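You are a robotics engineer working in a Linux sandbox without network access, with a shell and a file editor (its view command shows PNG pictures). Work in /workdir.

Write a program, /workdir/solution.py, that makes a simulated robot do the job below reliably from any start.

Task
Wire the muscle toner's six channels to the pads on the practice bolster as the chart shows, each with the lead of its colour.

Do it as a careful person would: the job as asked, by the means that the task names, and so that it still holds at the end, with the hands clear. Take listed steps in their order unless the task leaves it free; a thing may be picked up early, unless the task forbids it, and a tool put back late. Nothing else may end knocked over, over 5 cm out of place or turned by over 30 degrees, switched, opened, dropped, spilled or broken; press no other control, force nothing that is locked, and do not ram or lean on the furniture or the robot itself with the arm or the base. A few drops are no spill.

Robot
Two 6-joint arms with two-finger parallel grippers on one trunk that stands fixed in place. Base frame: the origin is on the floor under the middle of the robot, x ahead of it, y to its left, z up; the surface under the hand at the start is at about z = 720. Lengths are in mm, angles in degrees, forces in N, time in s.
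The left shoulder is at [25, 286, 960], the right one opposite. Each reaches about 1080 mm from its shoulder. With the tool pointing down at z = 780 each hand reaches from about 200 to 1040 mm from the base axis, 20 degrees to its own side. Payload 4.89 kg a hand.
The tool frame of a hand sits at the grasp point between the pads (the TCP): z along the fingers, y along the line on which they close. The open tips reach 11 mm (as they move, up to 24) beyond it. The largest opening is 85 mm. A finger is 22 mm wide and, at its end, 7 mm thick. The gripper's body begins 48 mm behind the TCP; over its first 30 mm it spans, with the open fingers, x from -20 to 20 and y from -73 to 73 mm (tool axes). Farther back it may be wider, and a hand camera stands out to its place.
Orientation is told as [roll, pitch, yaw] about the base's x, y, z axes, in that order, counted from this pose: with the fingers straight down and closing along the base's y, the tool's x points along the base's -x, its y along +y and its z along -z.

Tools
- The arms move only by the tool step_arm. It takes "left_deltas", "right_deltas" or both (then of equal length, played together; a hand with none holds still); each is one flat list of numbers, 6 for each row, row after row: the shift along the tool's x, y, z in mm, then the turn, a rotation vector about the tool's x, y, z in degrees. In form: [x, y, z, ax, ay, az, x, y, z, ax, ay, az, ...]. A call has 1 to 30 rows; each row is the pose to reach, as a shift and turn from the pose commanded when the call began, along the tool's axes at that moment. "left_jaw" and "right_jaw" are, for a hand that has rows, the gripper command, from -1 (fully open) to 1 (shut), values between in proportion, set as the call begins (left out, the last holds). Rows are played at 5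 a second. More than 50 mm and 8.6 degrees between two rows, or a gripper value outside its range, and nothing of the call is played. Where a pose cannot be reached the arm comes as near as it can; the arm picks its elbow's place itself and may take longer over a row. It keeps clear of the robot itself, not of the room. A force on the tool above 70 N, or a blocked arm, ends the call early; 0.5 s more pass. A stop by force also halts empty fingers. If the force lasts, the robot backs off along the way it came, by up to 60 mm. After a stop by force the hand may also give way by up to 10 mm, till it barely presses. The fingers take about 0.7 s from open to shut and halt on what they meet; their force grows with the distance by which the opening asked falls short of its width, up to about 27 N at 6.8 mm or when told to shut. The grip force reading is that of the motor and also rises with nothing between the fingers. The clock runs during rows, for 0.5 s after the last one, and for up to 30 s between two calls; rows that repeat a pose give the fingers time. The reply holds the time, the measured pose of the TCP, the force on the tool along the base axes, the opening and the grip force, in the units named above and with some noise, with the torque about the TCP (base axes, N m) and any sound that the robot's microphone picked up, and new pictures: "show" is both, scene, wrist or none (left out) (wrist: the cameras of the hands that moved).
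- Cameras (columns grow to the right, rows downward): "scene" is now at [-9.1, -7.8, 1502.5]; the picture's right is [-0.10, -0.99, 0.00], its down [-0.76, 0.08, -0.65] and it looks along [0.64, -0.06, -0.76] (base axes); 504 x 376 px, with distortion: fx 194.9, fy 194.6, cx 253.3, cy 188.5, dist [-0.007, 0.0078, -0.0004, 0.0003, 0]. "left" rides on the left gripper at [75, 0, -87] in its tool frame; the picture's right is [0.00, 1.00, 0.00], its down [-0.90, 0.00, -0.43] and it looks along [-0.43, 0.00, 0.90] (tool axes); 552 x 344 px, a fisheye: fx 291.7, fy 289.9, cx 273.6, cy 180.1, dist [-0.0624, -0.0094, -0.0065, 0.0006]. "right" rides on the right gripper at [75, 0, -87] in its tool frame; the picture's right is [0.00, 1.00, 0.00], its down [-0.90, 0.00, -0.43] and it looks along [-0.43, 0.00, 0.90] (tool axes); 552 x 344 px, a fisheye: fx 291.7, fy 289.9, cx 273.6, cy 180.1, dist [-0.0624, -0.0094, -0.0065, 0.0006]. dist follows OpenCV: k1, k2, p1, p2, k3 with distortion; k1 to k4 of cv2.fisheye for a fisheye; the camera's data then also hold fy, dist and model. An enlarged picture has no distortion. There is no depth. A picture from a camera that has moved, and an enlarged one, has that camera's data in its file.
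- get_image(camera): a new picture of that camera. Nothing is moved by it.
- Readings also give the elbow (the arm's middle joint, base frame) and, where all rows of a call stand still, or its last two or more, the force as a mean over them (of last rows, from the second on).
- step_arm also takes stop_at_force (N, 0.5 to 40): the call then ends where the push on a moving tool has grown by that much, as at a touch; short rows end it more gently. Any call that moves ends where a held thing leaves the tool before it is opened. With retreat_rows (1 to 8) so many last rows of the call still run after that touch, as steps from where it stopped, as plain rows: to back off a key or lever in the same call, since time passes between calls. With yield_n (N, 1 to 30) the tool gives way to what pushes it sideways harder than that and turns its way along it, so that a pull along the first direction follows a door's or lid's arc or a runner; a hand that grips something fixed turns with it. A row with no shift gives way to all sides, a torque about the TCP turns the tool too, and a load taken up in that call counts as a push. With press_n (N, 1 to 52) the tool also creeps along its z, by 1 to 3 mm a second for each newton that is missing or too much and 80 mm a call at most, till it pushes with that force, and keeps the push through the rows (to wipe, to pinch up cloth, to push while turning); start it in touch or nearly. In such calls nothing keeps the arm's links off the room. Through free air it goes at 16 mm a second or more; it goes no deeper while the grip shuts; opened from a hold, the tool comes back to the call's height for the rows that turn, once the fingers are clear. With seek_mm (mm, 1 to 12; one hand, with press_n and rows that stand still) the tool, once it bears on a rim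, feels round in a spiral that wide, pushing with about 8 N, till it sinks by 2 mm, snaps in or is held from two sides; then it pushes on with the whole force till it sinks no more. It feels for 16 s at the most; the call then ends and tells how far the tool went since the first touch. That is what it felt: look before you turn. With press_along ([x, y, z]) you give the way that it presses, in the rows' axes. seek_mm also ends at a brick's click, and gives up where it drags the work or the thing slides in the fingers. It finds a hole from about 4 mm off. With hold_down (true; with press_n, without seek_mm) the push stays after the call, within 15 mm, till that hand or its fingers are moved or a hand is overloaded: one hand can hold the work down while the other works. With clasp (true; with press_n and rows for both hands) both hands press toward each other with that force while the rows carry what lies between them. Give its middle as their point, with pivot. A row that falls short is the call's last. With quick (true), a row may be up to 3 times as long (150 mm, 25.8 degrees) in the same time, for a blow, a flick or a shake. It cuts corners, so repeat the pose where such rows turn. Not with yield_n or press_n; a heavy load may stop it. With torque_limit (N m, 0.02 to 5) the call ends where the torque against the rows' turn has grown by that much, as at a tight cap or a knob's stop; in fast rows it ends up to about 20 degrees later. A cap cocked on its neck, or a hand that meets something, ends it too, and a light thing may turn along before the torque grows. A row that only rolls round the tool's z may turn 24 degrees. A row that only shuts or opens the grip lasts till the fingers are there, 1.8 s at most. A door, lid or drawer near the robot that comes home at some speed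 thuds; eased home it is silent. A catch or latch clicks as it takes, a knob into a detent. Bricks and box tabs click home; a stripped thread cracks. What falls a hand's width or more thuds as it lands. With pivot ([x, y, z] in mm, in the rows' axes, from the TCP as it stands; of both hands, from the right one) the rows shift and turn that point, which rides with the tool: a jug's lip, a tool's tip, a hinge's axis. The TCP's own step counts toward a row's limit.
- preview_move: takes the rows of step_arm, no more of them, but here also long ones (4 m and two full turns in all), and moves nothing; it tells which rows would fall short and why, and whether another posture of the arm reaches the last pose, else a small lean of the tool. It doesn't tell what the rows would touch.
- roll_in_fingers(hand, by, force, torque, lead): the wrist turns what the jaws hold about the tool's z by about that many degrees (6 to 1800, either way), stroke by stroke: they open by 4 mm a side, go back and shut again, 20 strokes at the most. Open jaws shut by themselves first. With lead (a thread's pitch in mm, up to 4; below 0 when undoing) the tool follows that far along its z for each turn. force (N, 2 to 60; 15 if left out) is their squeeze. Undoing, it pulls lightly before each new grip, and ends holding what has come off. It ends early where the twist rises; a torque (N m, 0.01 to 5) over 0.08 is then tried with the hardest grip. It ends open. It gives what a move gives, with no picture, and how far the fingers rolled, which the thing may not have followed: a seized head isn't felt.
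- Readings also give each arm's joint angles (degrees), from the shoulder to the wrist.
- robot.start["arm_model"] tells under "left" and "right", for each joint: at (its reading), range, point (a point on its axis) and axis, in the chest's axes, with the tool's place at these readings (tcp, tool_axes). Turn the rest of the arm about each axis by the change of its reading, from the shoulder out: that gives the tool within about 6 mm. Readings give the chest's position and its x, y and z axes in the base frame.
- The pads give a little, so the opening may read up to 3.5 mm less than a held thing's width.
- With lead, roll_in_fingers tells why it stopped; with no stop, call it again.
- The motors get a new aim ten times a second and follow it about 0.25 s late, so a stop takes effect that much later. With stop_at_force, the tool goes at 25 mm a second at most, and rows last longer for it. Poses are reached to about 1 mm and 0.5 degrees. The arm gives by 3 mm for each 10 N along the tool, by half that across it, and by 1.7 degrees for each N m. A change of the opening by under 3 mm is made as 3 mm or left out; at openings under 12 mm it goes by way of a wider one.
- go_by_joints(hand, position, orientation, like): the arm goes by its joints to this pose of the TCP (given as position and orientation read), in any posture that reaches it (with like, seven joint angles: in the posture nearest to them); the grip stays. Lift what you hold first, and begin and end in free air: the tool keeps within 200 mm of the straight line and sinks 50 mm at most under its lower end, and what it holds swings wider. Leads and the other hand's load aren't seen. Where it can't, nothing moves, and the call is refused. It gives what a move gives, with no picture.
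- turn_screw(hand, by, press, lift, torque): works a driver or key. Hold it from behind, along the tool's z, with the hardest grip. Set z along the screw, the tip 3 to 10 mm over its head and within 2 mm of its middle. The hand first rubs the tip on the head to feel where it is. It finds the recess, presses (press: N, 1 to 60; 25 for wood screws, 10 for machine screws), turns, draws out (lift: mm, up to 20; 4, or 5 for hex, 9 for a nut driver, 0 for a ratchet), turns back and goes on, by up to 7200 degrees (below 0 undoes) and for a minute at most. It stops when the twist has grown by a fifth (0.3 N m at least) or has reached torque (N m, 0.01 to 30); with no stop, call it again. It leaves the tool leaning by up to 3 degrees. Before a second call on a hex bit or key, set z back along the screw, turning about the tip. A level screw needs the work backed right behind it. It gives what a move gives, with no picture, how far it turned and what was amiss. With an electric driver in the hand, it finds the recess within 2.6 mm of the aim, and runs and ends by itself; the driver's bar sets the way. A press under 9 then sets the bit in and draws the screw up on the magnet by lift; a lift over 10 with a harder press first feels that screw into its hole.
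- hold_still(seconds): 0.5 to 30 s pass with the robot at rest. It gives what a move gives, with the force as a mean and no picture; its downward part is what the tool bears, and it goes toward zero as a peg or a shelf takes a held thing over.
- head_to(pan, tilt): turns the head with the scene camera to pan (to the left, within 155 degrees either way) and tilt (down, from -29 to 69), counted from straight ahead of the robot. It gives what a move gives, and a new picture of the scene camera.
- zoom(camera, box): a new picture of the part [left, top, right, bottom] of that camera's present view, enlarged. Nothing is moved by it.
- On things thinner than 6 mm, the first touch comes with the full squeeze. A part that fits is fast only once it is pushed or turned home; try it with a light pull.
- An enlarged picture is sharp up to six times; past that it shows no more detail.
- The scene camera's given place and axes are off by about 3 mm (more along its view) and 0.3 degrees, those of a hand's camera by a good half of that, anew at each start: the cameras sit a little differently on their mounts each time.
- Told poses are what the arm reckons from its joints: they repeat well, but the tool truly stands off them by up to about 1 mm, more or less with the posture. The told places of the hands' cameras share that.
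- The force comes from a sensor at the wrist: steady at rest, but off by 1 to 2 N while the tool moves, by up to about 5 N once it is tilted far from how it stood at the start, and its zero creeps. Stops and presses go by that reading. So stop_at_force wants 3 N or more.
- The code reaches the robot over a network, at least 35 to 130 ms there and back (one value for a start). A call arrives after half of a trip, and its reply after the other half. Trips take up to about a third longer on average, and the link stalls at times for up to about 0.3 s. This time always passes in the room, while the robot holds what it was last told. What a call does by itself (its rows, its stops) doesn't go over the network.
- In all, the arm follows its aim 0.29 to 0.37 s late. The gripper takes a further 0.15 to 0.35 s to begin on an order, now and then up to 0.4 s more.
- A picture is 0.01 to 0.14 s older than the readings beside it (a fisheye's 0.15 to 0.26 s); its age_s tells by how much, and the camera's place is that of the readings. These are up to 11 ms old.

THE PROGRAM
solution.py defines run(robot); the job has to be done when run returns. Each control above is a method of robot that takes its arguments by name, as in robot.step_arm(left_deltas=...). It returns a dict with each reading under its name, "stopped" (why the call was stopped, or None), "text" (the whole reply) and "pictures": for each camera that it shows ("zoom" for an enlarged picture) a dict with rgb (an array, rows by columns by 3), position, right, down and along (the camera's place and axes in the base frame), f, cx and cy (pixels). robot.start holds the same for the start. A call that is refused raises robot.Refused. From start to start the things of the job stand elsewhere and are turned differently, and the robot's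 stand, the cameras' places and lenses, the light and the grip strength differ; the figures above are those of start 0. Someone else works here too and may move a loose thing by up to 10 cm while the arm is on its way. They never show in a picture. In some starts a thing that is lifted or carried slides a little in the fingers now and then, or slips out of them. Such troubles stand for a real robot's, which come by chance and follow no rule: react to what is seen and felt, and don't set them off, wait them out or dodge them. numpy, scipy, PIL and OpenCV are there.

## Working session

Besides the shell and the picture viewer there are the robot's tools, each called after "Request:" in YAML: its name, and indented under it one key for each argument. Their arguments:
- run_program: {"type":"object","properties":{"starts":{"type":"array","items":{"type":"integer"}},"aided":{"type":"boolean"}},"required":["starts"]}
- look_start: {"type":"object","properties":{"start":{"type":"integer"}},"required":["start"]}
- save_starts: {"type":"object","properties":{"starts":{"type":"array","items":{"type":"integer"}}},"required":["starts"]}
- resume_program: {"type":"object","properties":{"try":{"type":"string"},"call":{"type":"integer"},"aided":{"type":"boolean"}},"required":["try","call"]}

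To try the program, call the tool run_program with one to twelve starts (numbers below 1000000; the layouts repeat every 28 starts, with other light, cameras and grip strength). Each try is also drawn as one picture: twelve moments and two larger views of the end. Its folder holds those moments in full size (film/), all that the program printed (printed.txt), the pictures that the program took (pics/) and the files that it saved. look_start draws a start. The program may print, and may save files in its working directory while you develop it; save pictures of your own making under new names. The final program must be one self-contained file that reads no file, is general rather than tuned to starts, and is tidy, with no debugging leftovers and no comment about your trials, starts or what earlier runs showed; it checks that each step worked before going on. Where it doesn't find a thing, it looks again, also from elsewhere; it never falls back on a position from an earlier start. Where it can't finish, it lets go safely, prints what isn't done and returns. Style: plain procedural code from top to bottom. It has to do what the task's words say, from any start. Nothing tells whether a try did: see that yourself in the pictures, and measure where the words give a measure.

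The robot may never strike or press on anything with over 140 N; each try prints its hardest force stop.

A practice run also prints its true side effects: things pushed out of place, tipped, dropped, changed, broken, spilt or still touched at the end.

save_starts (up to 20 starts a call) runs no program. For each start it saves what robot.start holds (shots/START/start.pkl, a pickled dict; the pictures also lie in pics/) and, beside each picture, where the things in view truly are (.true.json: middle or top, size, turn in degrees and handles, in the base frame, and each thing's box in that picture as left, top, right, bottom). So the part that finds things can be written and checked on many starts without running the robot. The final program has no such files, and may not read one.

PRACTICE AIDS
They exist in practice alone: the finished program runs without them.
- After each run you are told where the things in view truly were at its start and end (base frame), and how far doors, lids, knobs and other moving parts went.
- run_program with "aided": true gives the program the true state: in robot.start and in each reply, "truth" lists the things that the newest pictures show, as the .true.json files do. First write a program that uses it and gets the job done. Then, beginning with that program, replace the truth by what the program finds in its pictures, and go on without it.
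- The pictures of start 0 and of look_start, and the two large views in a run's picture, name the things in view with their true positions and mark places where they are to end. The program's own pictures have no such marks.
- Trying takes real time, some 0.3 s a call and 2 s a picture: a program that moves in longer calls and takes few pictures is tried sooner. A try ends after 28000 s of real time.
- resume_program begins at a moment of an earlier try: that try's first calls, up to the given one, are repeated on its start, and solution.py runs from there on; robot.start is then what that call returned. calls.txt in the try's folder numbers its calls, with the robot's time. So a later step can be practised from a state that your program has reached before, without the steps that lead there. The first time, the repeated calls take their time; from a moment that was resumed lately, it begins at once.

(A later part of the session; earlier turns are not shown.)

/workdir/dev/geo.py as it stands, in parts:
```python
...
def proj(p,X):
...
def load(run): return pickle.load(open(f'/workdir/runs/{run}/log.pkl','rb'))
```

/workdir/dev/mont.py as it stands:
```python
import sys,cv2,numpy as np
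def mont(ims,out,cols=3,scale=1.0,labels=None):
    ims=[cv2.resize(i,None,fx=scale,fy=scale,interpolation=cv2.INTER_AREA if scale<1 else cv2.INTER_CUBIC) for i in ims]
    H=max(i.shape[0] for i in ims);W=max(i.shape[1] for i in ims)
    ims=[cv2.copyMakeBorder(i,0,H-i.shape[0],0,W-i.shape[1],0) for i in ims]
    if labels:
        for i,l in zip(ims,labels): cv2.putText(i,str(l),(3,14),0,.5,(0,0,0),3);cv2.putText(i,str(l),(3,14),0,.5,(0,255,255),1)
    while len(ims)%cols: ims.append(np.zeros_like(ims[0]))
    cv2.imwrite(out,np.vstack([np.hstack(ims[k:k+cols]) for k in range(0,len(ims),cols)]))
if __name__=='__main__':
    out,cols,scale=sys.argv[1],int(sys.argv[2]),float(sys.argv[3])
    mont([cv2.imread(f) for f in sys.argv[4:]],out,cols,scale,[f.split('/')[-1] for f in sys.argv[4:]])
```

```bash
cd /workdir; python dev/mont.py v/a.png 3 1.0 $(ls runs/011_start1/pics/*.png | tail -13 | head -9); ls shots/0/pics; cat shots/0/pics/*scene.true.json | head -c 2500
```

```text
000_left.json
000_left.png
000_left.true.json
000_right.json
000_right.png
000_right.true.json
000_scene.json
000_scene.png
000_scene.true.json
{"time_s": 0.0, "things": [{"name": "red toner lead", "centre": [550.0, -215.0, 724.0], "corners": [[526.0, -39.0, 726.0], [526.0, -39.0, 726.0], [559.0, -353.0, 729.0], [582.0, -347.0, 727.0]], "top_z": 729.0, "box": [249, 194, 311, 210]}, {"name": "red toner plug", "centre": [521.0, -15.0, 726.0], "size": [12.0, 12.0, 52.0], "yaw": 12.0, "tilt": 90, "foot_top_z": [719.0, 733.0], "box": [239, 208, 249, 212]}, {"name": "red toner plug", "centre": [512.0, -80.0, 726.0], "size": [12.0, 12.0, 52.0], "yaw": 12.0, "tilt": 90, "foot_top_z": [719.0, 733.0], "box": [252, 208, 262, 212]}, {"name": "blue toner lead", "centre": [615.0, -268.0, 723.0], "corners": [[493.0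, -138.0, 726.0], [493.0, -138.0, 726.0], [697.0, -379.0, 722.0], [713.0, -366.0, 722.0]], "top_z": 727.0, "box": [270, 177, 308, 212]}, {"name": "blue toner plug", "centre": [473.0, -125.0, 726.0], "size": [12.0, 12.0, 52.0], "yaw": 58.0, "tilt": 90, "foot_top_z": [720.0, 733.0]}, {"name": "blue toner plug", "centre": [512.0, -175.0, 726.0], "size": [12.0, 12.0, 52.0], "yaw": 58.0, "tilt": 89, "foot_top_z": [720.0, 733.0]}, {"name": "yellow toner lead", "centre": [786.0, -203.0, 723.0], "corners": [[901.0, -287.0, 723.0], [661.0, -73.0, 726.0], [661.0, -73.0, 726.0], [884.0, -306.0, 725.0]], "top_z": 726.0, "box": [253, 155, 288, 187]}, {"name": "yellow toner plug", "centre": [643.0, -56.0, 726.0], "size": [12.0, 12.0, 52.0], "yaw": 48.0, "tilt": 90, "foot_top_z": [719.0, 733.0]}, {"name": "yellow toner plug", "centre": [679.0, -118.0, 726.0], "size": [12.0, 12.0, 52.0], "yaw": 44.0, "tilt": 90, "foot_top_z": [719.0, 733.0]}, {"name": "green toner lead", "centre": [546.0, -281.0, 723.0], "corners": [[654.0, -365.0, 722.0], [423.0, -160.0, 726.0], [423.0, -160.0, 726.0], [638.0, -382.0, 722.0]], "top_z": 727.0, "box": [277, 184, 312, 225]}, {"name": "green toner plug", "centre": [406.0, -143.0, 726.0], "size": [12.0, 12.0, 52.0], "yaw": 45.0, "tilt": 90, "foot_top_z": [720.0, 733.0], "box": [271, 224, 278, 233]}, {"name": "green toner plug", "centre": [431.0, -193.0, 726.0], "size": [12.0, 12.0, 52.0], "yaw": 45.0, "tilt": 90, "foot_top_z": [720.0, 733.0], "box": [280, 220, 288, 228]}, {"name": "purple toner lead", "centre": [727.0, -190.0, 723.0], "corners": [[847.0, -263.0, 722.0], [597.0, -72.0, 726.0], [597.0, -72.0, 726.0], [833.0, -284.0, 722.0]], "top_z": 726.0, "box": [253, 161, 286, 196]}, {"name": "purple toner plug", "centre": [579.0, -56.0, 726.0], "size": [12.0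, 12.0, 52.0], "yaw": 49.0, "
```

View /workdir/v/a.png

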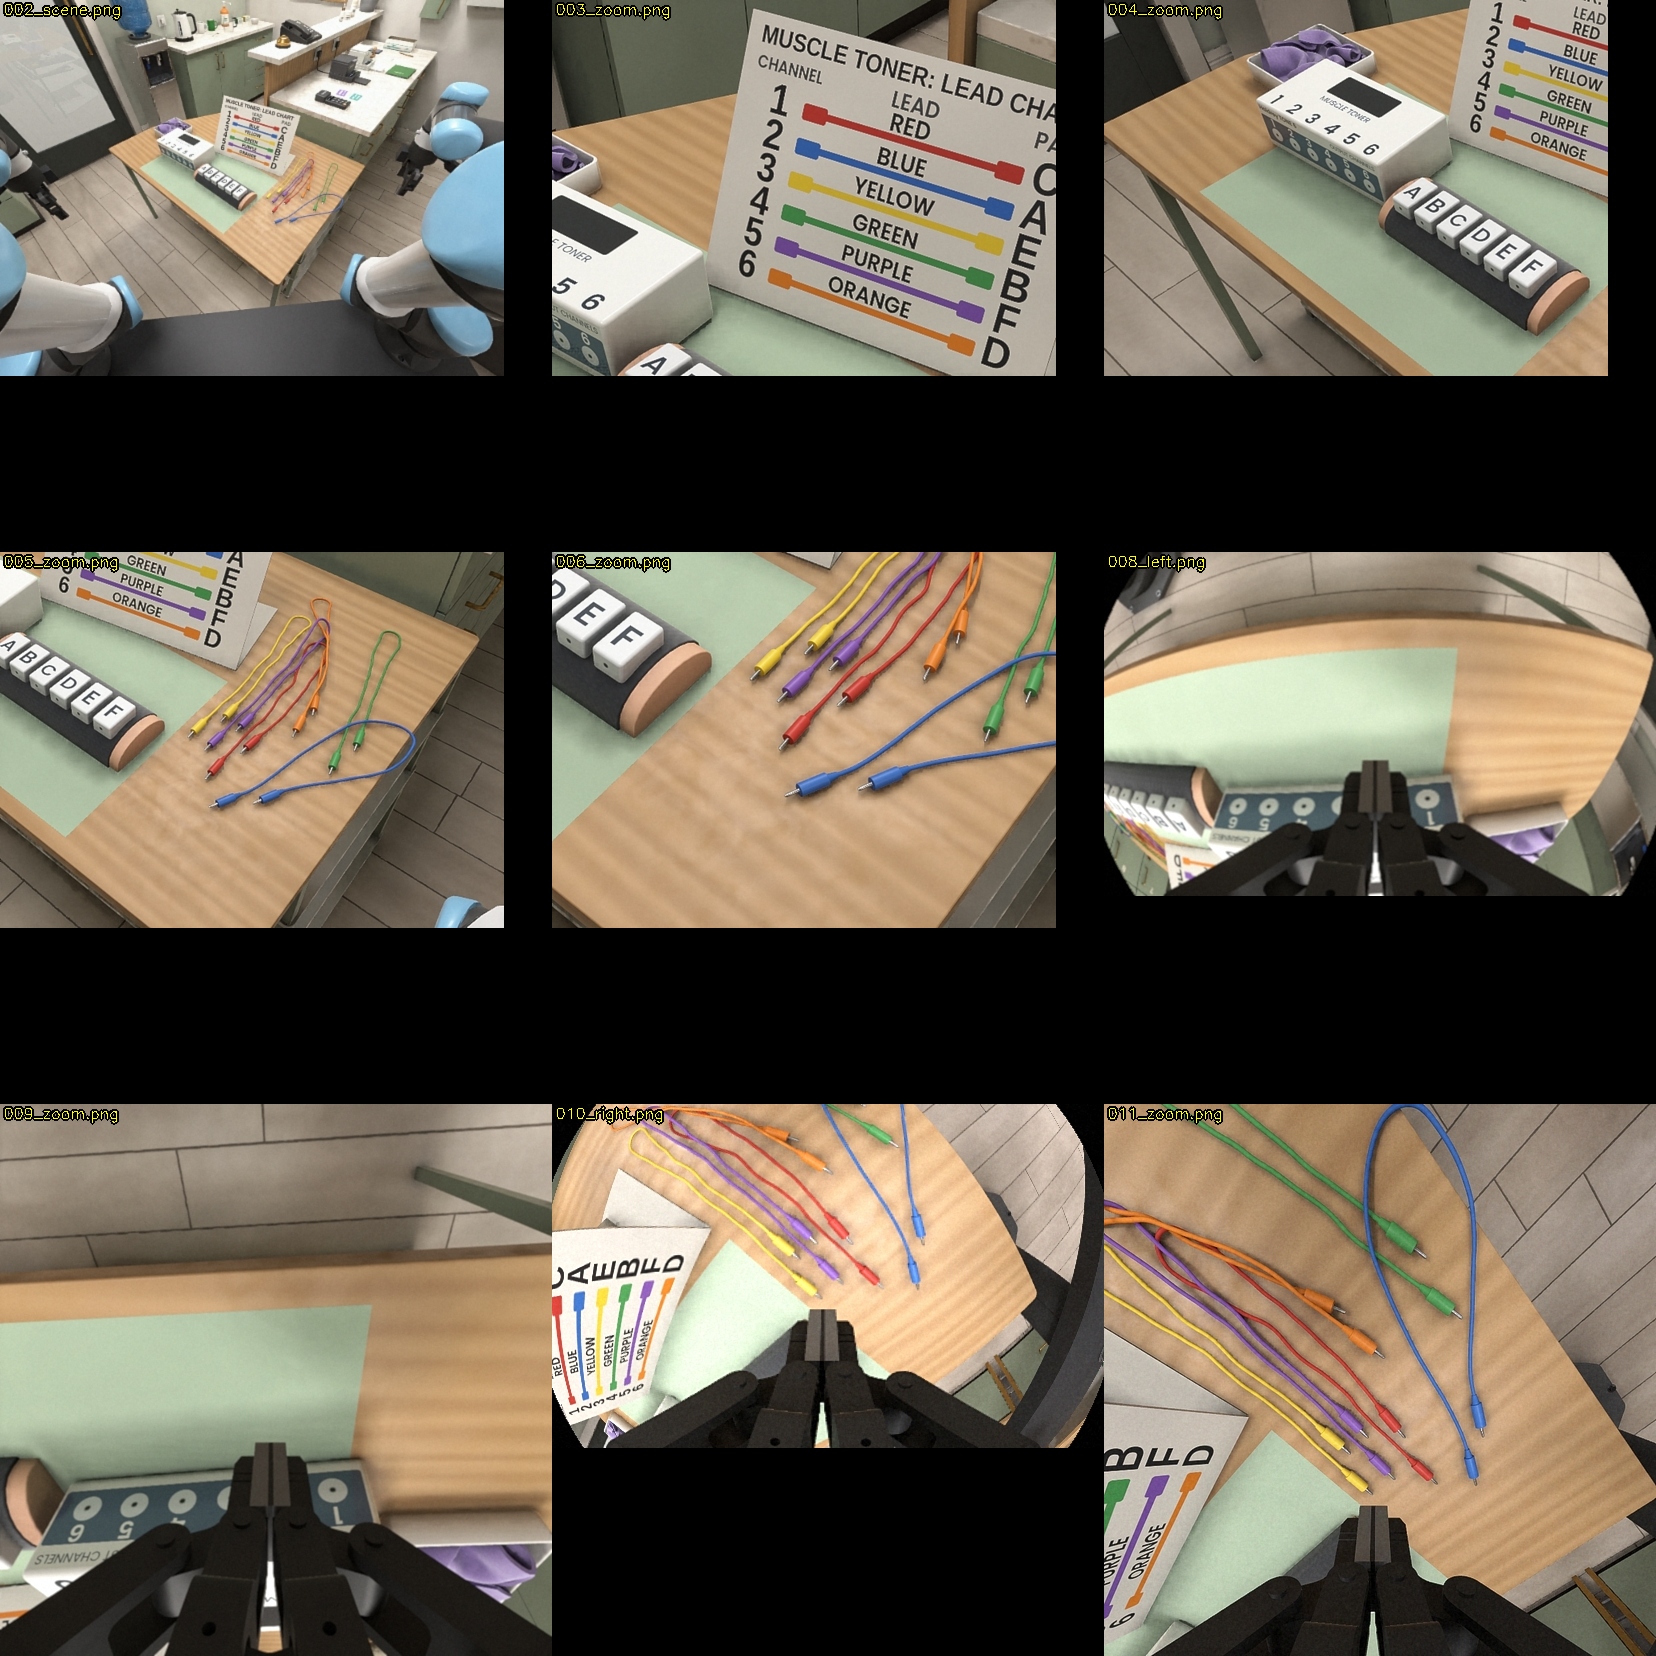

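```bash
cd /workdir; cat dev/e5.py; echo ------; cat runs/009_start0/printed.txt; echo -----; cat dev/e6.py; cat runs/010_start0/printed.txt; cat runs/010_start0/calls.txt | tail -40
```

```text
def run(robot):
    S.robot=robot; S.r=robot.start
    jaw('right',25)
    p,R=pose('right'); move('right',p+Z*70-unit(-48)*10,R); move('right',[450,-450,950],ori(0))
    zoom('scene',[150,130,330,260])
    h='left'
    c=np.array([379,-96,720.]); yaw=171; tl=12
    move(h,[500,250,900],ori(-100),jaw=1-2*30/85)
    move(h,c+Z*100,ori(yaw,tl))
    R=ori(yaw,tl); g=c+Z*6-unit(yaw)*3
    move(h,g-R[:,2]*16.5+Z*15,R)
    move(h,g-R[:,2]*16.5-Z*10,R,stop_at_force=4,step=3)
    p,_=pose(h); move(h,p+Z*2,R); jaw(h,0,6)
    print('grip',R.T@(g-pose(h)[0])); G=R.T@(c+Z*6-pose(h)[0])
    zoom(h,[190,150,360,320])
    move(h,c+Z*120,R)
    move(h,[520,200,850],ori(-120,tl))
    zoom('scene',[150,130,330,260])
    H=np.array([1028.3,435.6,755]); a=unit(-47.8); R=ori(-47.8,tl,25)
    move(h,H-a*110+Z*40-R@G,R)
    move(h,H-a*40-R@G,R)
    zoom(h,[230,200,320,290])
    zoom('scene',[120,100,280,230])
------
jaw 25 24.8 0.1 [-0.3, 0.3, 0.2] [719.4, 169.7, 795.3]
move right [712.7 177.1 865.3] -> [716.8 172.8 864.4] [-0.1, -0.1, -49.0] F [0.0, 0.3, -0.3] w 24.8 j [33.4, 64.8, 0.0, 30.2, 94.9, 90.1, 82.3] None
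move right [ 450 -450  950] -> [ 452.6 -451.1  950.3] [0.1, 0.0, 0.3] F [-0.1, 0.2, 0.3] w 24.8 j [-24.5, -10.1, 0.0, 128.4, 118.2, 90.0, -24.8] None
move left [500 250 900] -> [499.9 250.  900.1] [0.3, -0.2, -100.1] F [-0.1, -0.2, 0.0] w 29.7 j [4.5, 5.6, 0.0, 122.4, 128.3, 89.8, -95.6] None
move left [379. -96. 820.] -> [379.9 -96.8 819.6] [0.0, -12.3, 171.1] F [0.0, 0.9, 0.7] w 29.7 j [42.8, 32.0, 0.0, 96.9, 118.7, 83.3, -146.8] None
move left [385.4 -97.  757.1] -> [385.7 -96.5 757.7] [-0.1, -11.9, 171.1] F [-0.1, 0.5, 0.5] w 29.7 j [42.5, 37.9, 0.0, 98.4, 126.3, 83.6, -147.0] None
move left [385.4 -97.  732.1] -> [385.  -96.5 745.1] [-0.1, -11.8, 171.1] F [-0.3, 0.5, 1.4] w 29.7 j [42.5, 39.1, 0.0, 98.6, 127.8, 83.6, -146.9] stopped in row 7 (left hand): the force on the tool changed by as much as was asked; the commanded pose now lies on the row's line, as far along as the tool got
move left [385.  -96.5 747.1] -> [385.4 -96.7 747.3] [-0.1, -12.3, 171.1] F [0.1, 0.0, -0.1] w 29.7 j [42.4, 39.1, 0.0, 98.3, 127.0, 83.3, -147.1] None
jaw 0 12.2 27.6 [-0.1, 0.1, 0.2] [385.4, -96.7, 747.2]
grip [ 1.05198757  0.30979874 21.45001375]
move left [379. -96. 840.] -> [378.8 -95.7 840.1] [0.2, -12.0, 170.8] F [-0.3, 0.4, -0.5] w 12.2 j [42.7, 30.0, 0.0, 96.7, 116.8, 83.2, -147.0] None
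move left [520 200 850] -> [520.  199.8 849.7] [0.0, -11.8, -120.1] F [-1.0, -0.3, -0.5] w 11.9 j [5.0, 16.1, 0.0, 118.1, 129.1, 79.3, -115.5] None
move left [943.2 515.6 814.1] -> [942.3 516.8 813.1] [25.6, -11.0, -52.8] F [-0.2, -0.9, 0.1] w 12.2 j [-14.9, 55.7, 0.0, 68.2, 151.6, 90.3, -65.2] None
move left [990.3 463.8 774.1] -> [990.7 463.4 773.9] [25.2, -10.8, -52.8] F [0.5, -0.9, 0.8] w 12.2 j [-10.3, 64.9, 0.0, 55.3, 147.4, 92.4, -61.2] None
-----
def run(robot):
    S.robot=robot; S.r=robot.start; h='left'
    H=np.array([1028.3,435.6,755]);a=unit(-47.8); S.cmd=0
    p,R=pose(h); at=R.T@a
    def st(d,y=0,**k):
        S.r=robot.step_arm(left_deltas=[float(v) for v in np.r_[at*d+[0,y,0],0,0,0]]*2,**k)
        r=S.r;p,R=pose(h);S.cmd+=d; f=np.array(r[h+'_wrist_force'])
        ex=[l for l in r['text'].split('\n') if not l.startswith(('left','right','chest','head','time'))]
        print('cmd %.1f s %.2f z %.1f F %.1f Fz %.1f'%(S.cmd,(p+R[:,2]*21.4-H)@a,p[2],f@a,f[2]),r[h+'_gripper_width'],ex)
    st(10,3)
    zoom(h,[230,200,320,290])
    st(6)
    zoom(h,[230,200,320,290])
    for k in range(16): st(2.5)
    zoom(h,[230,200,320,290])
    st(-14)
    for k in range(6): st(-3)
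    zoom(h,[230,200,320,290])
    zoom('scene',[120,100,280,230])
cmd 10.0 s -31.64 z 774.7 F 0.7 Fz 0.1 12.2 []
cmd 16.0 s -26.04 z 774.8 F 0.6 Fz 0.6 12.2 []
cmd 18.5 s -23.65 z 775.1 F -0.8 Fz 0.5 12.2 []
cmd 21.0 s -22.26 z 775.0 F -4.4 Fz 0.9 12.2 []
cmd 23.5 s -19.93 z 775.1 F -3.8 Fz 0.9 12.2 []
cmd 26.0 s -18.37 z 775.3 F -6.9 Fz 0.7 12.2 []
cmd 28.5 s -17.40 z 775.2 F -11.7 Fz 1.2 12.2 []
cmd 31.0 s -16.33 z 775.4 F -15.8 Fz 1.9 12.2 []
cmd 33.5 s -12.70 z 775.3 F -12.5 Fz 1.9 11.9 ['heard: snap']
cmd 36.0 s -11.57 z 775.1 F -15.2 Fz 2.0 11.9 []
cmd 38.5 s -9.83 z 774.9 F -16.1 Fz 2.1 12.2 []
cmd 41.0 s -7.18 z 774.9 F -14.2 Fz -0.4 12.2 []
cmd 43.5 s -5.13 z 775.0 F -15.4 Fz -0.6 12.2 []
cmd 46.0 s -3.74 z 774.9 F -16.8 Fz 1.5 12.2 []
cmd 48.5 s 0.81 z 774.4 F -11.3 Fz 0.3 12.2 []
cmd 51.0 s 2.64 z 774.5 F -12.4 Fz -0.2 12.2 []
cmd 53.5 s 5.77 z 774.4 F -11.0 Fz -1.0 12.2 []
cmd 56.0 s 8.09 z 774.2 F -11.7 Fz -0.9 12.2 []
cmd 42.0 s 2.29 z 774.4 F 7.0 Fz -1.6 12.2 []
cmd 39.0 s -0.31 z 774.3 F 8.2 Fz -1.8 12.2 []
cmd 36.0 s -2.88 z 774.5 F 8.3 Fz -1.0 12.2 []
cmd 33.0 s -4.86 z 774.4 F 9.8 Fz -1.3 12.2 []
cmd 30.0 s -7.23 z 774.7 F 11.0 Fz -1.5 12.2 []
cmd 27.0 s -9.80 z 774.5 F 11.0 Fz -1.8 12.2 []
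cmd 24.0 s -12.52 z 774.8 F 12.8 Fz -1.3 12.2 []
43 58.3 s step_arm
44 60.2 s step_arm
45 61.4 s step_arm
46 63.8 s step_arm
47 63.9 s zoom
48 65.4 s step_arm
49 68.2 s step_arm
50 68.3 s zoom
51 71.7 s step_arm
52 73.0 s step_arm
53 74.2 s step_arm
54 74.3 s zoom
55 75.5 s step_arm
56 75.5 s zoom
57 76.7 s step_arm
58 77.9 s step_arm
59 79.0 s step_arm
60 80.2 s step_arm
61 81.3 s step_arm
62 82.5 s step_arm
63 83.6 s step_arm
64 84.8 s step_arm
65 86.0 s step_arm
66 87.1 s step_arm
67 88.2 s step_arm
68 89.4 s step_arm
69 90.7 s step_arm
70 91.8 s step_arm
71 93.0 s step_arm
72 94.2 s step_arm
73 94.3 s zoom
74 95.5 s step_arm
75 96.6 s step_arm
76 97.8 s step_arm
77 99.0 s step_arm
78 100.2 s step_arm
79 101.3 s step_arm
80 102.5 s step_arm
81 102.6 s zoom
82 102.7 s zoom
```

```bash
cd /workdir; cat dev/e3.py; cat runs/006_start0/printed.txt; echo; cat dev/e4.py; cat runs/007_start0/printed.txt; cat runs/009_start0/calls.txt
```

```text
def unit(a): return np.array([np.cos(np.radians(a)),np.sin(np.radians(a)),0])
def jaw(h,w,n=4):
    S.r=S.robot.step_arm(**{h+'_deltas':[0.]*6*n,h+'_jaw':1-2*w/85})
    print('jaw',w,S.r[h+'_gripper_width'],S.r[h+'_grasp_force'],S.r[h+'_wrist_force'],S.r[h+'_position'])
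def run(robot):
    S.robot=robot; S.r=robot.start
    Z=np.array([0,0,1.])
    move('left',[600,400,1000],ori(0))
    c=np.array([521,-15,720.]); yaw=102
    move('right',c+[-50,-50,200],ori(yaw),jaw=1-2*30/85)
    move('right',c+Z*60+unit(yaw)*40,ori(yaw))
    snap('right'); zoom('right',[190,80,360,250])
    move('right',c+Z*45,ori(yaw))
    snap('right'); zoom('right',[190,150,360,320])
    move('right',c+Z*15,ori(yaw),stop_at_force=4,step=3)
    print(S.r['text'])
    p,R=pose('right')
    move('right',p+Z*2.5,ori(yaw))
    zoom('right',[190,150,360,320])
    jaw('right',0,6)
    zoom('right',[190,150,360,320])
    move('right',c+Z*120,ori(yaw))
    zoom('right',[190,150,360,320])
    zoom('scene',[210,160,290,230])
    H=np.array([725.6,160.3,774.9]); a=-48.6
    move('right',[520,100,850],ori(30))
    zoom('scene',[150,130,310,250])
    move('right',H-unit(a)*60+Z*40,ori(a))
    move('right',H-unit(a)*45+Z*19,ori(a))
    zoom('right',[190,150,360,320])
    zoom('scene',[150,130,310,250])
    move('left',[720,400,880],ori(-110,25))
    snap('left'); zoom('left',[190,150,360,320])
[-12, 1.3, 0] {} -> 29.2 [704.7, 185.6, 794.1] [-0.1, 0.0, -48.7] [0.0, 0.0, -0.1] [-0.01, 0.02, 0.0] 12.2 None ['chest axes: [[1.0, 0.0, 0.0], [0.0, 1.0, 0.0], [0.0, 0.0, 1.0]]', 'head pan, tilt: [-5.8, 49.7]']
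[-20, 0, 0] {'stop_at_force': 4} -> 31.6 [713.5, 176.3, 794.8] [-0.1, 0.0, -48.7] [0.3, 0.4, -0.2] [-0.05, 0.01, 0.02] 11.9 stopped in row 9 (right hand): the force on the tool changed by as much as was asked; the commanded pose now lies on the row's line, as far along as the tool got ['chest axes: [[1.0, 0.0, 0.0], [0.0, 1.0, 0.0], [0.0, 0.0, 1.0]]', 'head pan, tilt: [-5.8, 49.7]', "stopped in row 9 (right hand): the force on the tool changed by as much as was asked; the commanded pose now lies on the row's line, as far along as the tool got"]
[-2, 0, 0] {} -> 33.1 [713.6, 176.3, 794.8] [-0.1, 0.2, -48.7] [-2.0, 2.7, 0.0] [-0.03, -0.01, 0.02] 11.9 None ['chest axes: [[1.0, 0.0, 0.0], [0.0, 1.0, -0.0001], [0.0, 0.0001, 1.0]]', 'head pan, tilt: [-5.8, 49.7]']
[-2, 0, 0] {} -> 34.2 [713.6, 176.2, 794.9] [-0.1, 0.4, -48.6] [-3.7, 5.1, -0.4] [0.03, 0.03, 0.03] 11.9 None ['chest axes: [[1.0, 0.0, 0.0001], [0.0, 1.0, -0.0001], [-0.0001, 0.0001, 1.0]]', 'head pan, tilt: [-5.8, 49.7]']
[-2, 0, 0] {} -> 35.4 [715.5, 174.3, 795.0] [0.0, 0.3, -48.6] [-3.5, 5.3, 1.6] [0.02, 0.03, 0.02] 11.9 None ['chest axes: [[1.0, 0.0, 0.0001], [0.0, 1.0, -0.0001], [-0.0001, 0.0001, 1.0]]', 'head pan, tilt: [-5.8, 49.7]']
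[-2, 0, 0] {} -> 36.5 [715.9, 173.9, 795.0] [-0.1, 0.4, -48.6] [-5.0, 6.2, 1.8] [0.06, 0.05, 0.0] 11.9 None ['chest axes: [[1.0, 0.0, 0.0002], [0.0, 1.0, -0.0001], [-0.0002, 0.0001, 1.0]]', 'head pan, tilt: [-5.8, 49.7]']
[-2, 0, 0] {} -> 37.7 [716.2, 173.4, 795.2] [-0.1, 0.5, -48.6] [-6.7, 8.4, 1.9] [0.11, 0.09, 0.02] 11.9 None ['chest axes: [[1.0, 0.0, 0.0002], [0.0, 1.0, -0.0002], [-0.0002, 0.0002, 1.0]]', 'head pan, tilt: [-5.8, 49.7]']
[-2, 0, 0] {} -> 38.8 [716.7, 172.9, 795.2] [-0.1, 0.7, -48.5] [-8.6, 11.4, 2.0] [0.14, 0.16, 0.02] 11.9 None ['chest axes: [[1.0, 0.0, 0.0002], [0.0, 1.0, -0.0002], [-0.0002, 0.0002, 1.0]]', 'head pan, tilt: [-5.8, 49.7]']
[-2, 0, 0] {} -> 40.0 [717.0, 172.4, 795.2] [0.0, 0.8, -48.5] [-9.9, 13.2, 1.7] [0.21, 0.19, 0.01] 11.9 None ['chest axes: [[1.0, 0.0, 0.0003], [0.0, 1.0, -0.0003], [-0.0003, 0.0003, 1.0]]', 'head pan, tilt: [-5.8, 49.7]']
[-2, 0, 0] {} -> 41.1 [717.4, 171.9, 795.2] [0.0, 1.0, -48.4] [-12.0, 16.0, 1.9] [0.28, 0.24, 0.03] 11.9 None ['chest axes: [[1.0, 0.0, 0.0003], [0.0, 1.0, -0.0003], [-0.0003, 0.0003, 1.0]]', 'head pan, tilt: [-5.8, 49.7]']

def unit(a): return np.array([np.cos(np.radians(a)),np.sin(np.radians(a)),0])
def run(robot):
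    S.robot=robot; S.r=robot.start
    H=np.array([725.6,160.3,774.9]);a=unit(-48.6); S.cmd=0
    def st(rows,**k):
        S.r=robot.step_arm(right_deltas=[float(v) for r in rows for v in list(r)+[0]*(6-len(r))],**k)
        r=S.r;p,R=pose('right');S.cmd-=rows[-1][0]; f=np.array(r['right_wrist_force'])
        ex=[l for l in r['text'].split('\n') if not l.startswith(('left','right','chest','head','time'))]
        print('cmd %.1f s %.2f z %.1f F %.1f Fz %.1f'%(S.cmd,(p+R[:,2]*19-H)@a,p[2],f@a,f[2]),r['right_orientation'][1],r['right_gripper_width'],ex,[k for k in r if 'sound' in k])
    st([[-20,1.3,0]])
    for k in range(10): st([[-1.5,0,0]]*2)
    for k in range(4): st([[-3,0,0]]*2)
    zoom('right',[250,235,300,285])
    st([[12,0,0]]*2)
    zoom('right',[250,235,300,285])
    for k in range(12): st([[1.5,0,0]]*2)
    zoom('right',[250,235,300,285])
cmd 20.0 s -24.29 z 794.2 F -0.1 Fz -0.2 0.1 12.2 [] []
cmd 21.5 s -23.04 z 794.4 F -0.5 Fz -0.3 0.0 12.2 [] []
cmd 23.0 s -21.99 z 794.9 F -2.0 Fz 0.6 0.0 11.9 [] []
cmd 24.5 s -21.32 z 795.0 F -3.3 Fz 0.7 0.1 11.9 [] []
cmd 26.0 s -20.54 z 795.0 F -5.4 Fz 0.7 0.3 11.9 [] []
cmd 27.5 s -20.20 z 794.9 F -6.7 Fz 2.0 0.3 11.9 [] []
cmd 29.0 s -19.35 z 794.8 F -8.9 Fz 1.1 0.4 11.9 [] []
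cmd 30.5 s -16.71 z 795.2 F -7.2 Fz 2.0 0.3 11.9 [] []
cmd 32.0 s -16.32 z 795.2 F -9.3 Fz 2.3 0.4 11.9 [] []
cmd 33.5 s -15.80 z 795.1 F -11.9 Fz 2.2 0.5 11.9 [] []
cmd 35.0 s -15.69 z 795.2 F -12.8 Fz 2.3 0.6 11.9 [] []
cmd 38.0 s -14.96 z 795.2 F -17.5 Fz 2.4 0.8 11.9 [] []
cmd 41.0 s -11.69 z 795.4 F -17.4 Fz 2.4 0.8 11.9 ['heard: snap'] []
cmd 44.0 s -10.33 z 795.5 F -20.2 Fz 2.3 0.9 11.9 [] []
cmd 47.0 s -3.05 z 794.9 F -12.7 Fz 1.9 0.4 11.9 [] []
cmd 35.0 s -3.15 z 794.6 F 12.3 Fz -0.5 -0.6 11.9 [] []
cmd 33.5 s -4.47 z 794.7 F 12.6 Fz -0.4 -0.7 11.9 [] []
cmd 32.0 s -5.73 z 794.5 F 13.3 Fz 0.0 -0.7 11.9 [] []
cmd 30.5 s -7.21 z 794.5 F 13.9 Fz 0.3 -0.7 11.9 [] []
cmd 29.0 s -8.84 z 794.5 F 12.8 Fz 1.1 -0.7 11.9 [] []
cmd 27.5 s -10.16 z 794.5 F 13.5 Fz 0.6 -0.8 11.9 [] []
cmd 26.0 s -11.26 z 794.7 F 14.0 Fz 0.7 -0.7 11.9 [] []
cmd 24.5 s -12.39 z 794.5 F 14.3 Fz 0.6 -0.7 11.9 [] []
cmd 23.0 s -12.42 z 794.5 F 16.3 Fz 0.2 -0.8 11.9 [] []
cmd 21.5 s -14.99 z 794.5 F 14.0 Fz 0.5 -0.7 11.9 [] []
cmd 20.0 s -17.61 z 794.3 F 13.6 Fz 0.7 -0.7 11.9 [] []
cmd 18.5 s -17.61 z 794.3 F 16.8 Fz 0.4 -0.7 11.9 [] []
cmd 17.0 s -20.32 z 794.5 F 14.0 Fz 0.9 -0.7 12.2 [] []
1 2.1 s step_arm
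2 5.7 s step_arm
3 7.4 s step_arm
4 7.5 s get_image
5 7.7 s zoom
6 8.8 s step_arm
7 8.9 s get_image
8 9.0 s zoom
9 11.7 s step_arm
10 12.8 s step_arm
11 12.9 s zoom
12 15.3 s step_arm
13 15.4 s zoom
14 17.0 s step_arm
15 17.1 s zoom
16 17.2 s zoom
17 20.0 s step_arm
18 20.1 s zoom
19 23.1 s step_arm
20 24.2 s step_arm
21 24.3 s zoom
22 24.4 s zoom
23 28.2 s step_arm
24 29.2 s step_arm
25 30.3 s step_arm
26 31.5 s step_arm
27 32.6 s step_arm
28 33.8 s step_arm
29 34.9 s step_arm
30 36.1 s step_arm
31 37.2 s step_arm
32 38.4 s step_arm
33 39.6 s step_arm
34 40.7 s step_arm
35 41.9 s step_arm
36 43.0 s step_arm
37 45.8 s step_arm
38 47.1 s step_arm
39 51.3 s step_arm
40 51.4 s zoom
41 53.6 s step_arm
42 56.9 s step_arm
43 58.3 s step_arm
44 60.2 s step_arm
45 61.4 s step_arm
46 63.8 s step_arm
47 63.9 s zoom
48 65.4 s step_arm
49 68.2 s step_arm
50 68.3 s zoom
51 71.7 s step_arm
52 73.0 s step_arm
53 73.1 s zoom
54 73.2 s zoom
```

```bash
cd /workdir; cat > dev/col.py <<'E'
import sys; sys.path.insert(0,'dev')
from geo import *
import json,glob
COL=['red','blue','yellow','green','purple','orange']
def truth(s):
    out=[]
    for f in glob.glob(f'shots/{s}/pics/*.true.json'):
        for t in json.load(open(f))['things']:
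            if 'plug' in t['name'] and not any(np.allclose(t['centre'],o[1]) for o in out): out.append((t['name'].split()[0],np.array(t['centre']),t['yaw']+90))
    return out
ST=[1,2,3,4,5,6,7,8,9,12,16,17]
if __name__=='__main__':
  for s in ST:
    L=load(f'011_start{s}'); T=truth(s)
    for k in (3,8,12):
        p=L[k][1]; im=p['rgb']; line=''
        g=np.stack(np.meshgrid(np.arange(450,700,5.),np.arange(-300,-50,5.),[720.]),-1).reshape(-1,3); uv=proj(p,g).round().astype(int)
        ok=(uv>=0).all(1)&(uv[:,0]<im.shape[1])&(uv[:,1]<im.shape[0]); c=im[uv[ok,1],uv[ok,0]]; c=c[c.sum(1)>200]
        line+='wood %-14s'%np.median(c,0).astype(int).tolist().__str__().replace(' ','')
        for col in COL:
            v=[]
            for n,X,y in T:
                if n!=col: continue
                u,w=proj(p,X+[0,0,2]).round().astype(int)
                r=int(p['f']*9/np.linalg.norm(X-p['position']))
                if r<=u<im.shape[1]-r and r<=w<im.shape[0]-r:
                    b=im[w-r:w+r+1,u-r:u+r+1].reshape(-1,3).astype(float); l=np.log(b+15); l-=l.mean(1)[:,None]; m=np.log(np.median(c,0)+15); m-=m.mean()
                    d=np.linalg.norm(l-m,axis=1); v.append(np.median(b[d>np.percentile(d,70)],0))
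            line+=' %s %-14s'%(col[0],np.mean(v,0).astype(int).tolist().__str__().replace(' ','') if v else '-')
        print('%2d %2d'%(s,k),line)
E
python dev/col.py
```

```text
 1  3 wood [197,163,127]  r [165,55,45]    b [69,106,171]   y [200,167,55]   g [90,153,89]    p [120,80,149]   o -             
 1  8 wood [195,159,123]  r [191,67,59]    b [72,117,194]   y [229,197,69]   g [81,149,85]    p [144,101,182]  o -             
 1 12 wood [173,140,108]  r [173,55,45]    b [62,106,181]   y [211,177,54]   g -              p [125,84,161]   o -             
 2  3 wood [200,157,115]  r [188,63,49]    b [74,119,189]   y [234,194,64]   g [99,167,94]    p [149,99,174]   o -             
 2  8 wood [181,143,107]  r [69,64,58]     b [69,107,168]   y [180,142,44]   g [91,152,86]    p [76,50,78]     o -             
 2 12 wood [183,146,109]  r [182,56,42]    b [66,106,174]   y -              g [91,122,80]    p [125,74,136]   o -             
 3  3 wood [211,176,132]  r [182,64,50]    b [74,114,185]   y [243,213,74]   g [94,169,94]    p [141,96,177]   o -             
 3  8 wood [184,142,99]   r [139,42,30]    b [49,79,128]    y [199,157,39]   g [84,139,74]    p [131,85,143]   o -             
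 3 12 wood [160,123,86]   r -              b -              y -              g -              p [111,71,124]   o -             
 4  3 wood [190,151,107]  r [169,54,40]    b [67,105,163]   y [213,176,49]   g [78,145,76]    p [125,79,142]   o -             
 4  8 wood [205,158,113]  r [199,69,53]    b [76,114,176]   y [222,178,55]   g [97,162,89]    p [147,97,162]   o -             
 4 12 wood [182,136,95]   r [191,60,45]    b [65,104,165]   y -              g [70,120,64]    p [141,92,160]   o -             
 5  3 wood [203,155,104]  r [196,62,44]    b [72,110,162]   y [227,180,48]   g [91,154,76]    p [151,100,157]  o -             
 5  8 wood [199,150,104]  r [201,69,52]    b [79,115,171]   y [226,176,50]   g [92,153,79]    p [114,83,106]   o -             
 5 12 wood [187,137,95]   r [198,61,44]    b [63,98,151]    y -              g [86,152,74]    p [152,97,163]   o -             
 6  3 wood [214,170,126]  r [149,47,30]    b [61,101,159]   y [201,163,51]   g [96,162,89]    p [133,88,155]   o -             
 6  8 wood [209,162,119]  r [204,70,58]    b [78,119,188]   y [220,179,56]   g [96,164,92]    p [152,102,177]  o -             
 6 12 wood [188,144,104]  r [175,55,43]    b [56,89,144]    y [215,172,47]   g [85,151,82]    p [142,93,166]   o -             
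 7  3 wood [180,135,95]   r [157,50,38]    b [61,90,138]    y [190,147,43]   g [77,124,65]    p [122,75,129]   o -             
 7  8 wood [187,147,108]  r [143,49,33]    b [74,113,177]   y [206,166,47]   g [93,159,87]    p [103,77,102]   o -             
 7 12 wood [176,141,103]  r [92,83,77]     b [64,104,168]   y -              g [91,120,78]    p [141,93,165]   o -             
 8  3 wood [195,155,111]  r [162,50,35]    b [62,100,160]   y [206,168,55]   g [83,146,77]    p [127,83,143]   o -             
 8  8 wood [193,158,116]  r [185,66,53]    b [70,112,179]   y [217,184,52]   g [90,160,91]    p [139,95,169]   o -             
 8 12 wood [200,165,120]  r [188,62,48]    b [61,99,161]    y -              g [89,164,90]    p [140,96,173]   o -             
 9  3 wood [185,140,99]   r [159,46,33]    b [61,96,155]    y [206,163,47]   g [84,141,74]    p [126,78,140]   o -             
 9  8 wood [206,150,104]  r [121,45,33]    b [80,111,164]   y [223,167,46]   g [97,152,79]    p [149,93,149]   o -             
 9 12 wood [185,131,89]   r [146,61,44]    b [59,87,133]    y -              g [89,147,74]    p [146,88,150]   o -             
12  3 wood [237,183,136]  r [198,63,47]    b [81,126,198]   y [231,191,77]   g [112,185,104]  p [161,102,182]  o -             
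12  8 wood [229,175,126]  r [222,80,62]    b [93,131,197]   y [239,193,60]   g [111,176,98]   p [174,118,187]  o -             
12 12 wood [184,139,98]   r [184,56,41]    b [62,98,155]    y -              g [96,159,86]    p [148,96,164]   o -             
16  3 wood [207,160,116]  r [189,61,46]    b [64,100,156]   y [213,167,46]   g [87,148,76]    p [137,86,149]   o -             
16  8 wood [194,155,113]  r [28,26,22]     b [73,115,179]   y [120,99,37]    g [93,163,90]    p [137,93,158]   o -             
16 12 wood [180,147,107]  r -              b [68,115,183]   y -              g [83,151,80]    p [142,97,168]   o -             
17  3 wood [207,165,119]  r [187,65,51]    b [88,118,172]   y [215,180,62]   g [92,149,83]    p [143,96,160]   o -             
17  8 wood [218,177,125]  r [210,78,61]    b [71,114,174]   y [248,219,80]   g [108,182,101]  p [162,114,187]  o -             
17 12 wood [176,143,98]   r [164,53,40]    b -              y -              g [79,144,74]    p [127,84,149]   o -             
```

```bash
cd /workdir; ls runs/004_start0/pics/*.png; python dev/mont.py v/a.png 3 1.0 $(ls runs/004_start0/pics/*.png | tail -n +4 | head -9) runs/011_start1/pics/015_zoom.png runs/011_start1/pics/017_zoom.png runs/009_start0/pics/047_zoom.png; cat dev/e2.py
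```

```text
runs/004_start0/pics/000_left.png
runs/004_start0/pics/000_right.png
runs/004_start0/pics/000_scene.png
runs/004_start0/pics/003_left.png
runs/004_start0/pics/004_zoom.png
runs/004_start0/pics/007_left.png
runs/004_start0/pics/008_zoom.png
runs/004_start0/pics/010_left.png
runs/004_start0/pics/011_zoom.png
runs/004_start0/pics/013_left.png
runs/004_start0/pics/014_zoom.png
runs/004_start0/pics/017_left.png
runs/004_start0/pics/018_zoom.png
runs/004_start0/pics/021_left.png
runs/004_start0/pics/023_zoom.png
runs/004_start0/pics/025_left.png
runs/004_start0/pics/026_zoom.png
runs/004_start0/pics/028_left.png
runs/004_start0/pics/029_zoom.png
runs/004_start0/pics/031_left.png
runs/004_start0/pics/032_zoom.png
def run(robot):
    S.robot=robot; S.r=robot.start
    n=np.array([-1,1,0])/2**.5; t=np.array([1,1,0])/2**.5
    c=np.array([970,370,745.])
    move('left',c+n*130+[0,0,200],ori(-45,15),jaw=-1)
    for a,b,z,tl in [(110,0,60,30),(100,-70,50,30),(100,60,50,30),(50,0,20,30),(50,0,20,0)]:
        move('left',c+n*a+t*b+[0,0,z],ori(-45,tl))
        snap('left')
        zoom('left',[150,100,400,340])
    move('left',c+n*130+[0,0,200],ori(-45,15))
    c=np.array([708,145,774.])
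    for a,b,z,tl in [(110,0,60,30),(90,-70,30,30),(90,60,30,30),(50,0,0,30)]:
        move('left',c+n*a+t*b+[0,0,z],ori(-48,tl))
        snap('left')
        zoom('left',[150,100,400,340])[ WARN:0@0.090] global loadsave.cpp:275 findDecoder imread_('runs/009_start0/pics/047_zoom.png'): can't open/read file: check file path/integrity
Traceback (most recent call last):
  File "/workdir/dev/mont.py", line 12, in <module>
    mont([cv2.imread(f) for f in sys.argv[4:]],out,cols,scale,[f.split('/')[-1] for f in sys.argv[4:]])
    ~~~~^^^^^^^^^^^^^^^^^^^^^^^^^^^^^^^^^^^^^^^^^^^^^^^^^^^^^^^^^^^^^^^^^^^^^^^^^^^^^^^^^^^^^^^^^^^^^^^
  File "/workdir/dev/mont.py", line 3, in mont
    ims=[cv2.resize(i,None,fx=scale,fy=scale,interpolation=cv2.INTER_AREA if scale<1 else cv2.INTER_CUBIC) for i in ims]
         ~~~~~~~~~~^^^^^^^^^^^^^^^^^^^^^^^^^^^^^^^^^^^^^^^^^^^^^^^^^^^^^^^^^^^^^^^^^^^^^^^^^^^^^^^^^^^^^^^
cv2.error: OpenCV(4.12.0) /io/opencv/modules/imgproc/src/resize.cpp:4208: error: (-215:Assertion failed) !ssize.empty() in function 'resize'
```

View /workdir/v/a.png

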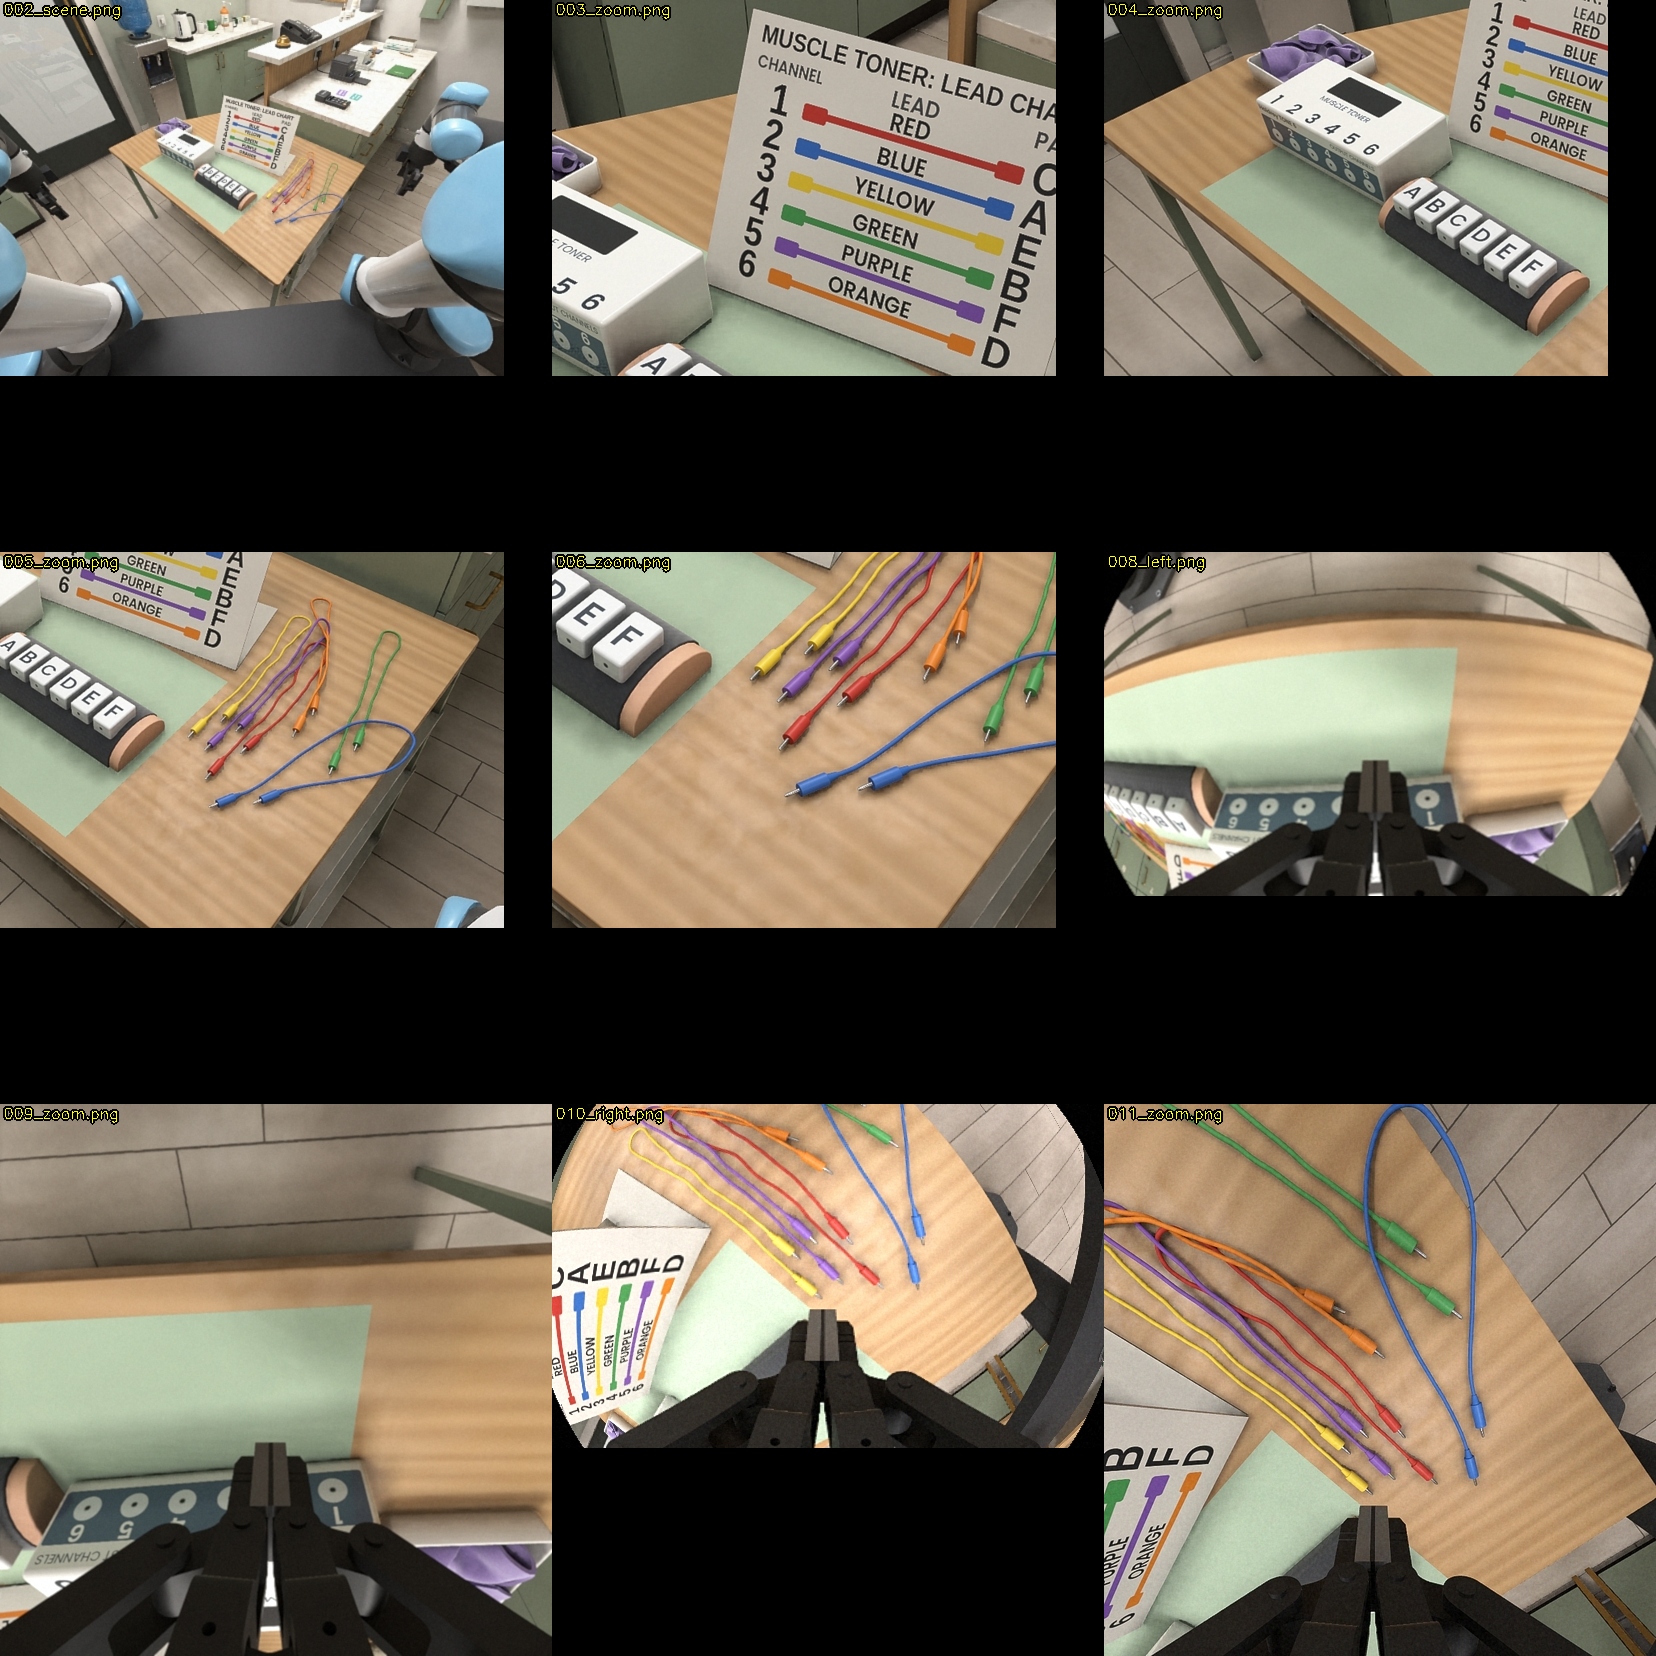

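```bash
cd /workdir; P=runs/004_start0/pics; python dev/mont.py v/b.png 3 0.8 $P/003_left.png $P/013_left.png $P/021_left.png $P/025_left.png $P/031_left.png runs/011_start1/pics/014_left.png $P/026_zoom.png  runs/011_start1/pics/017_zoom.png runs/005_start0/pics/$(ls runs/005_start0/pics | grep zoom.png | sed -n 8p)
```

```text
(no output)
```

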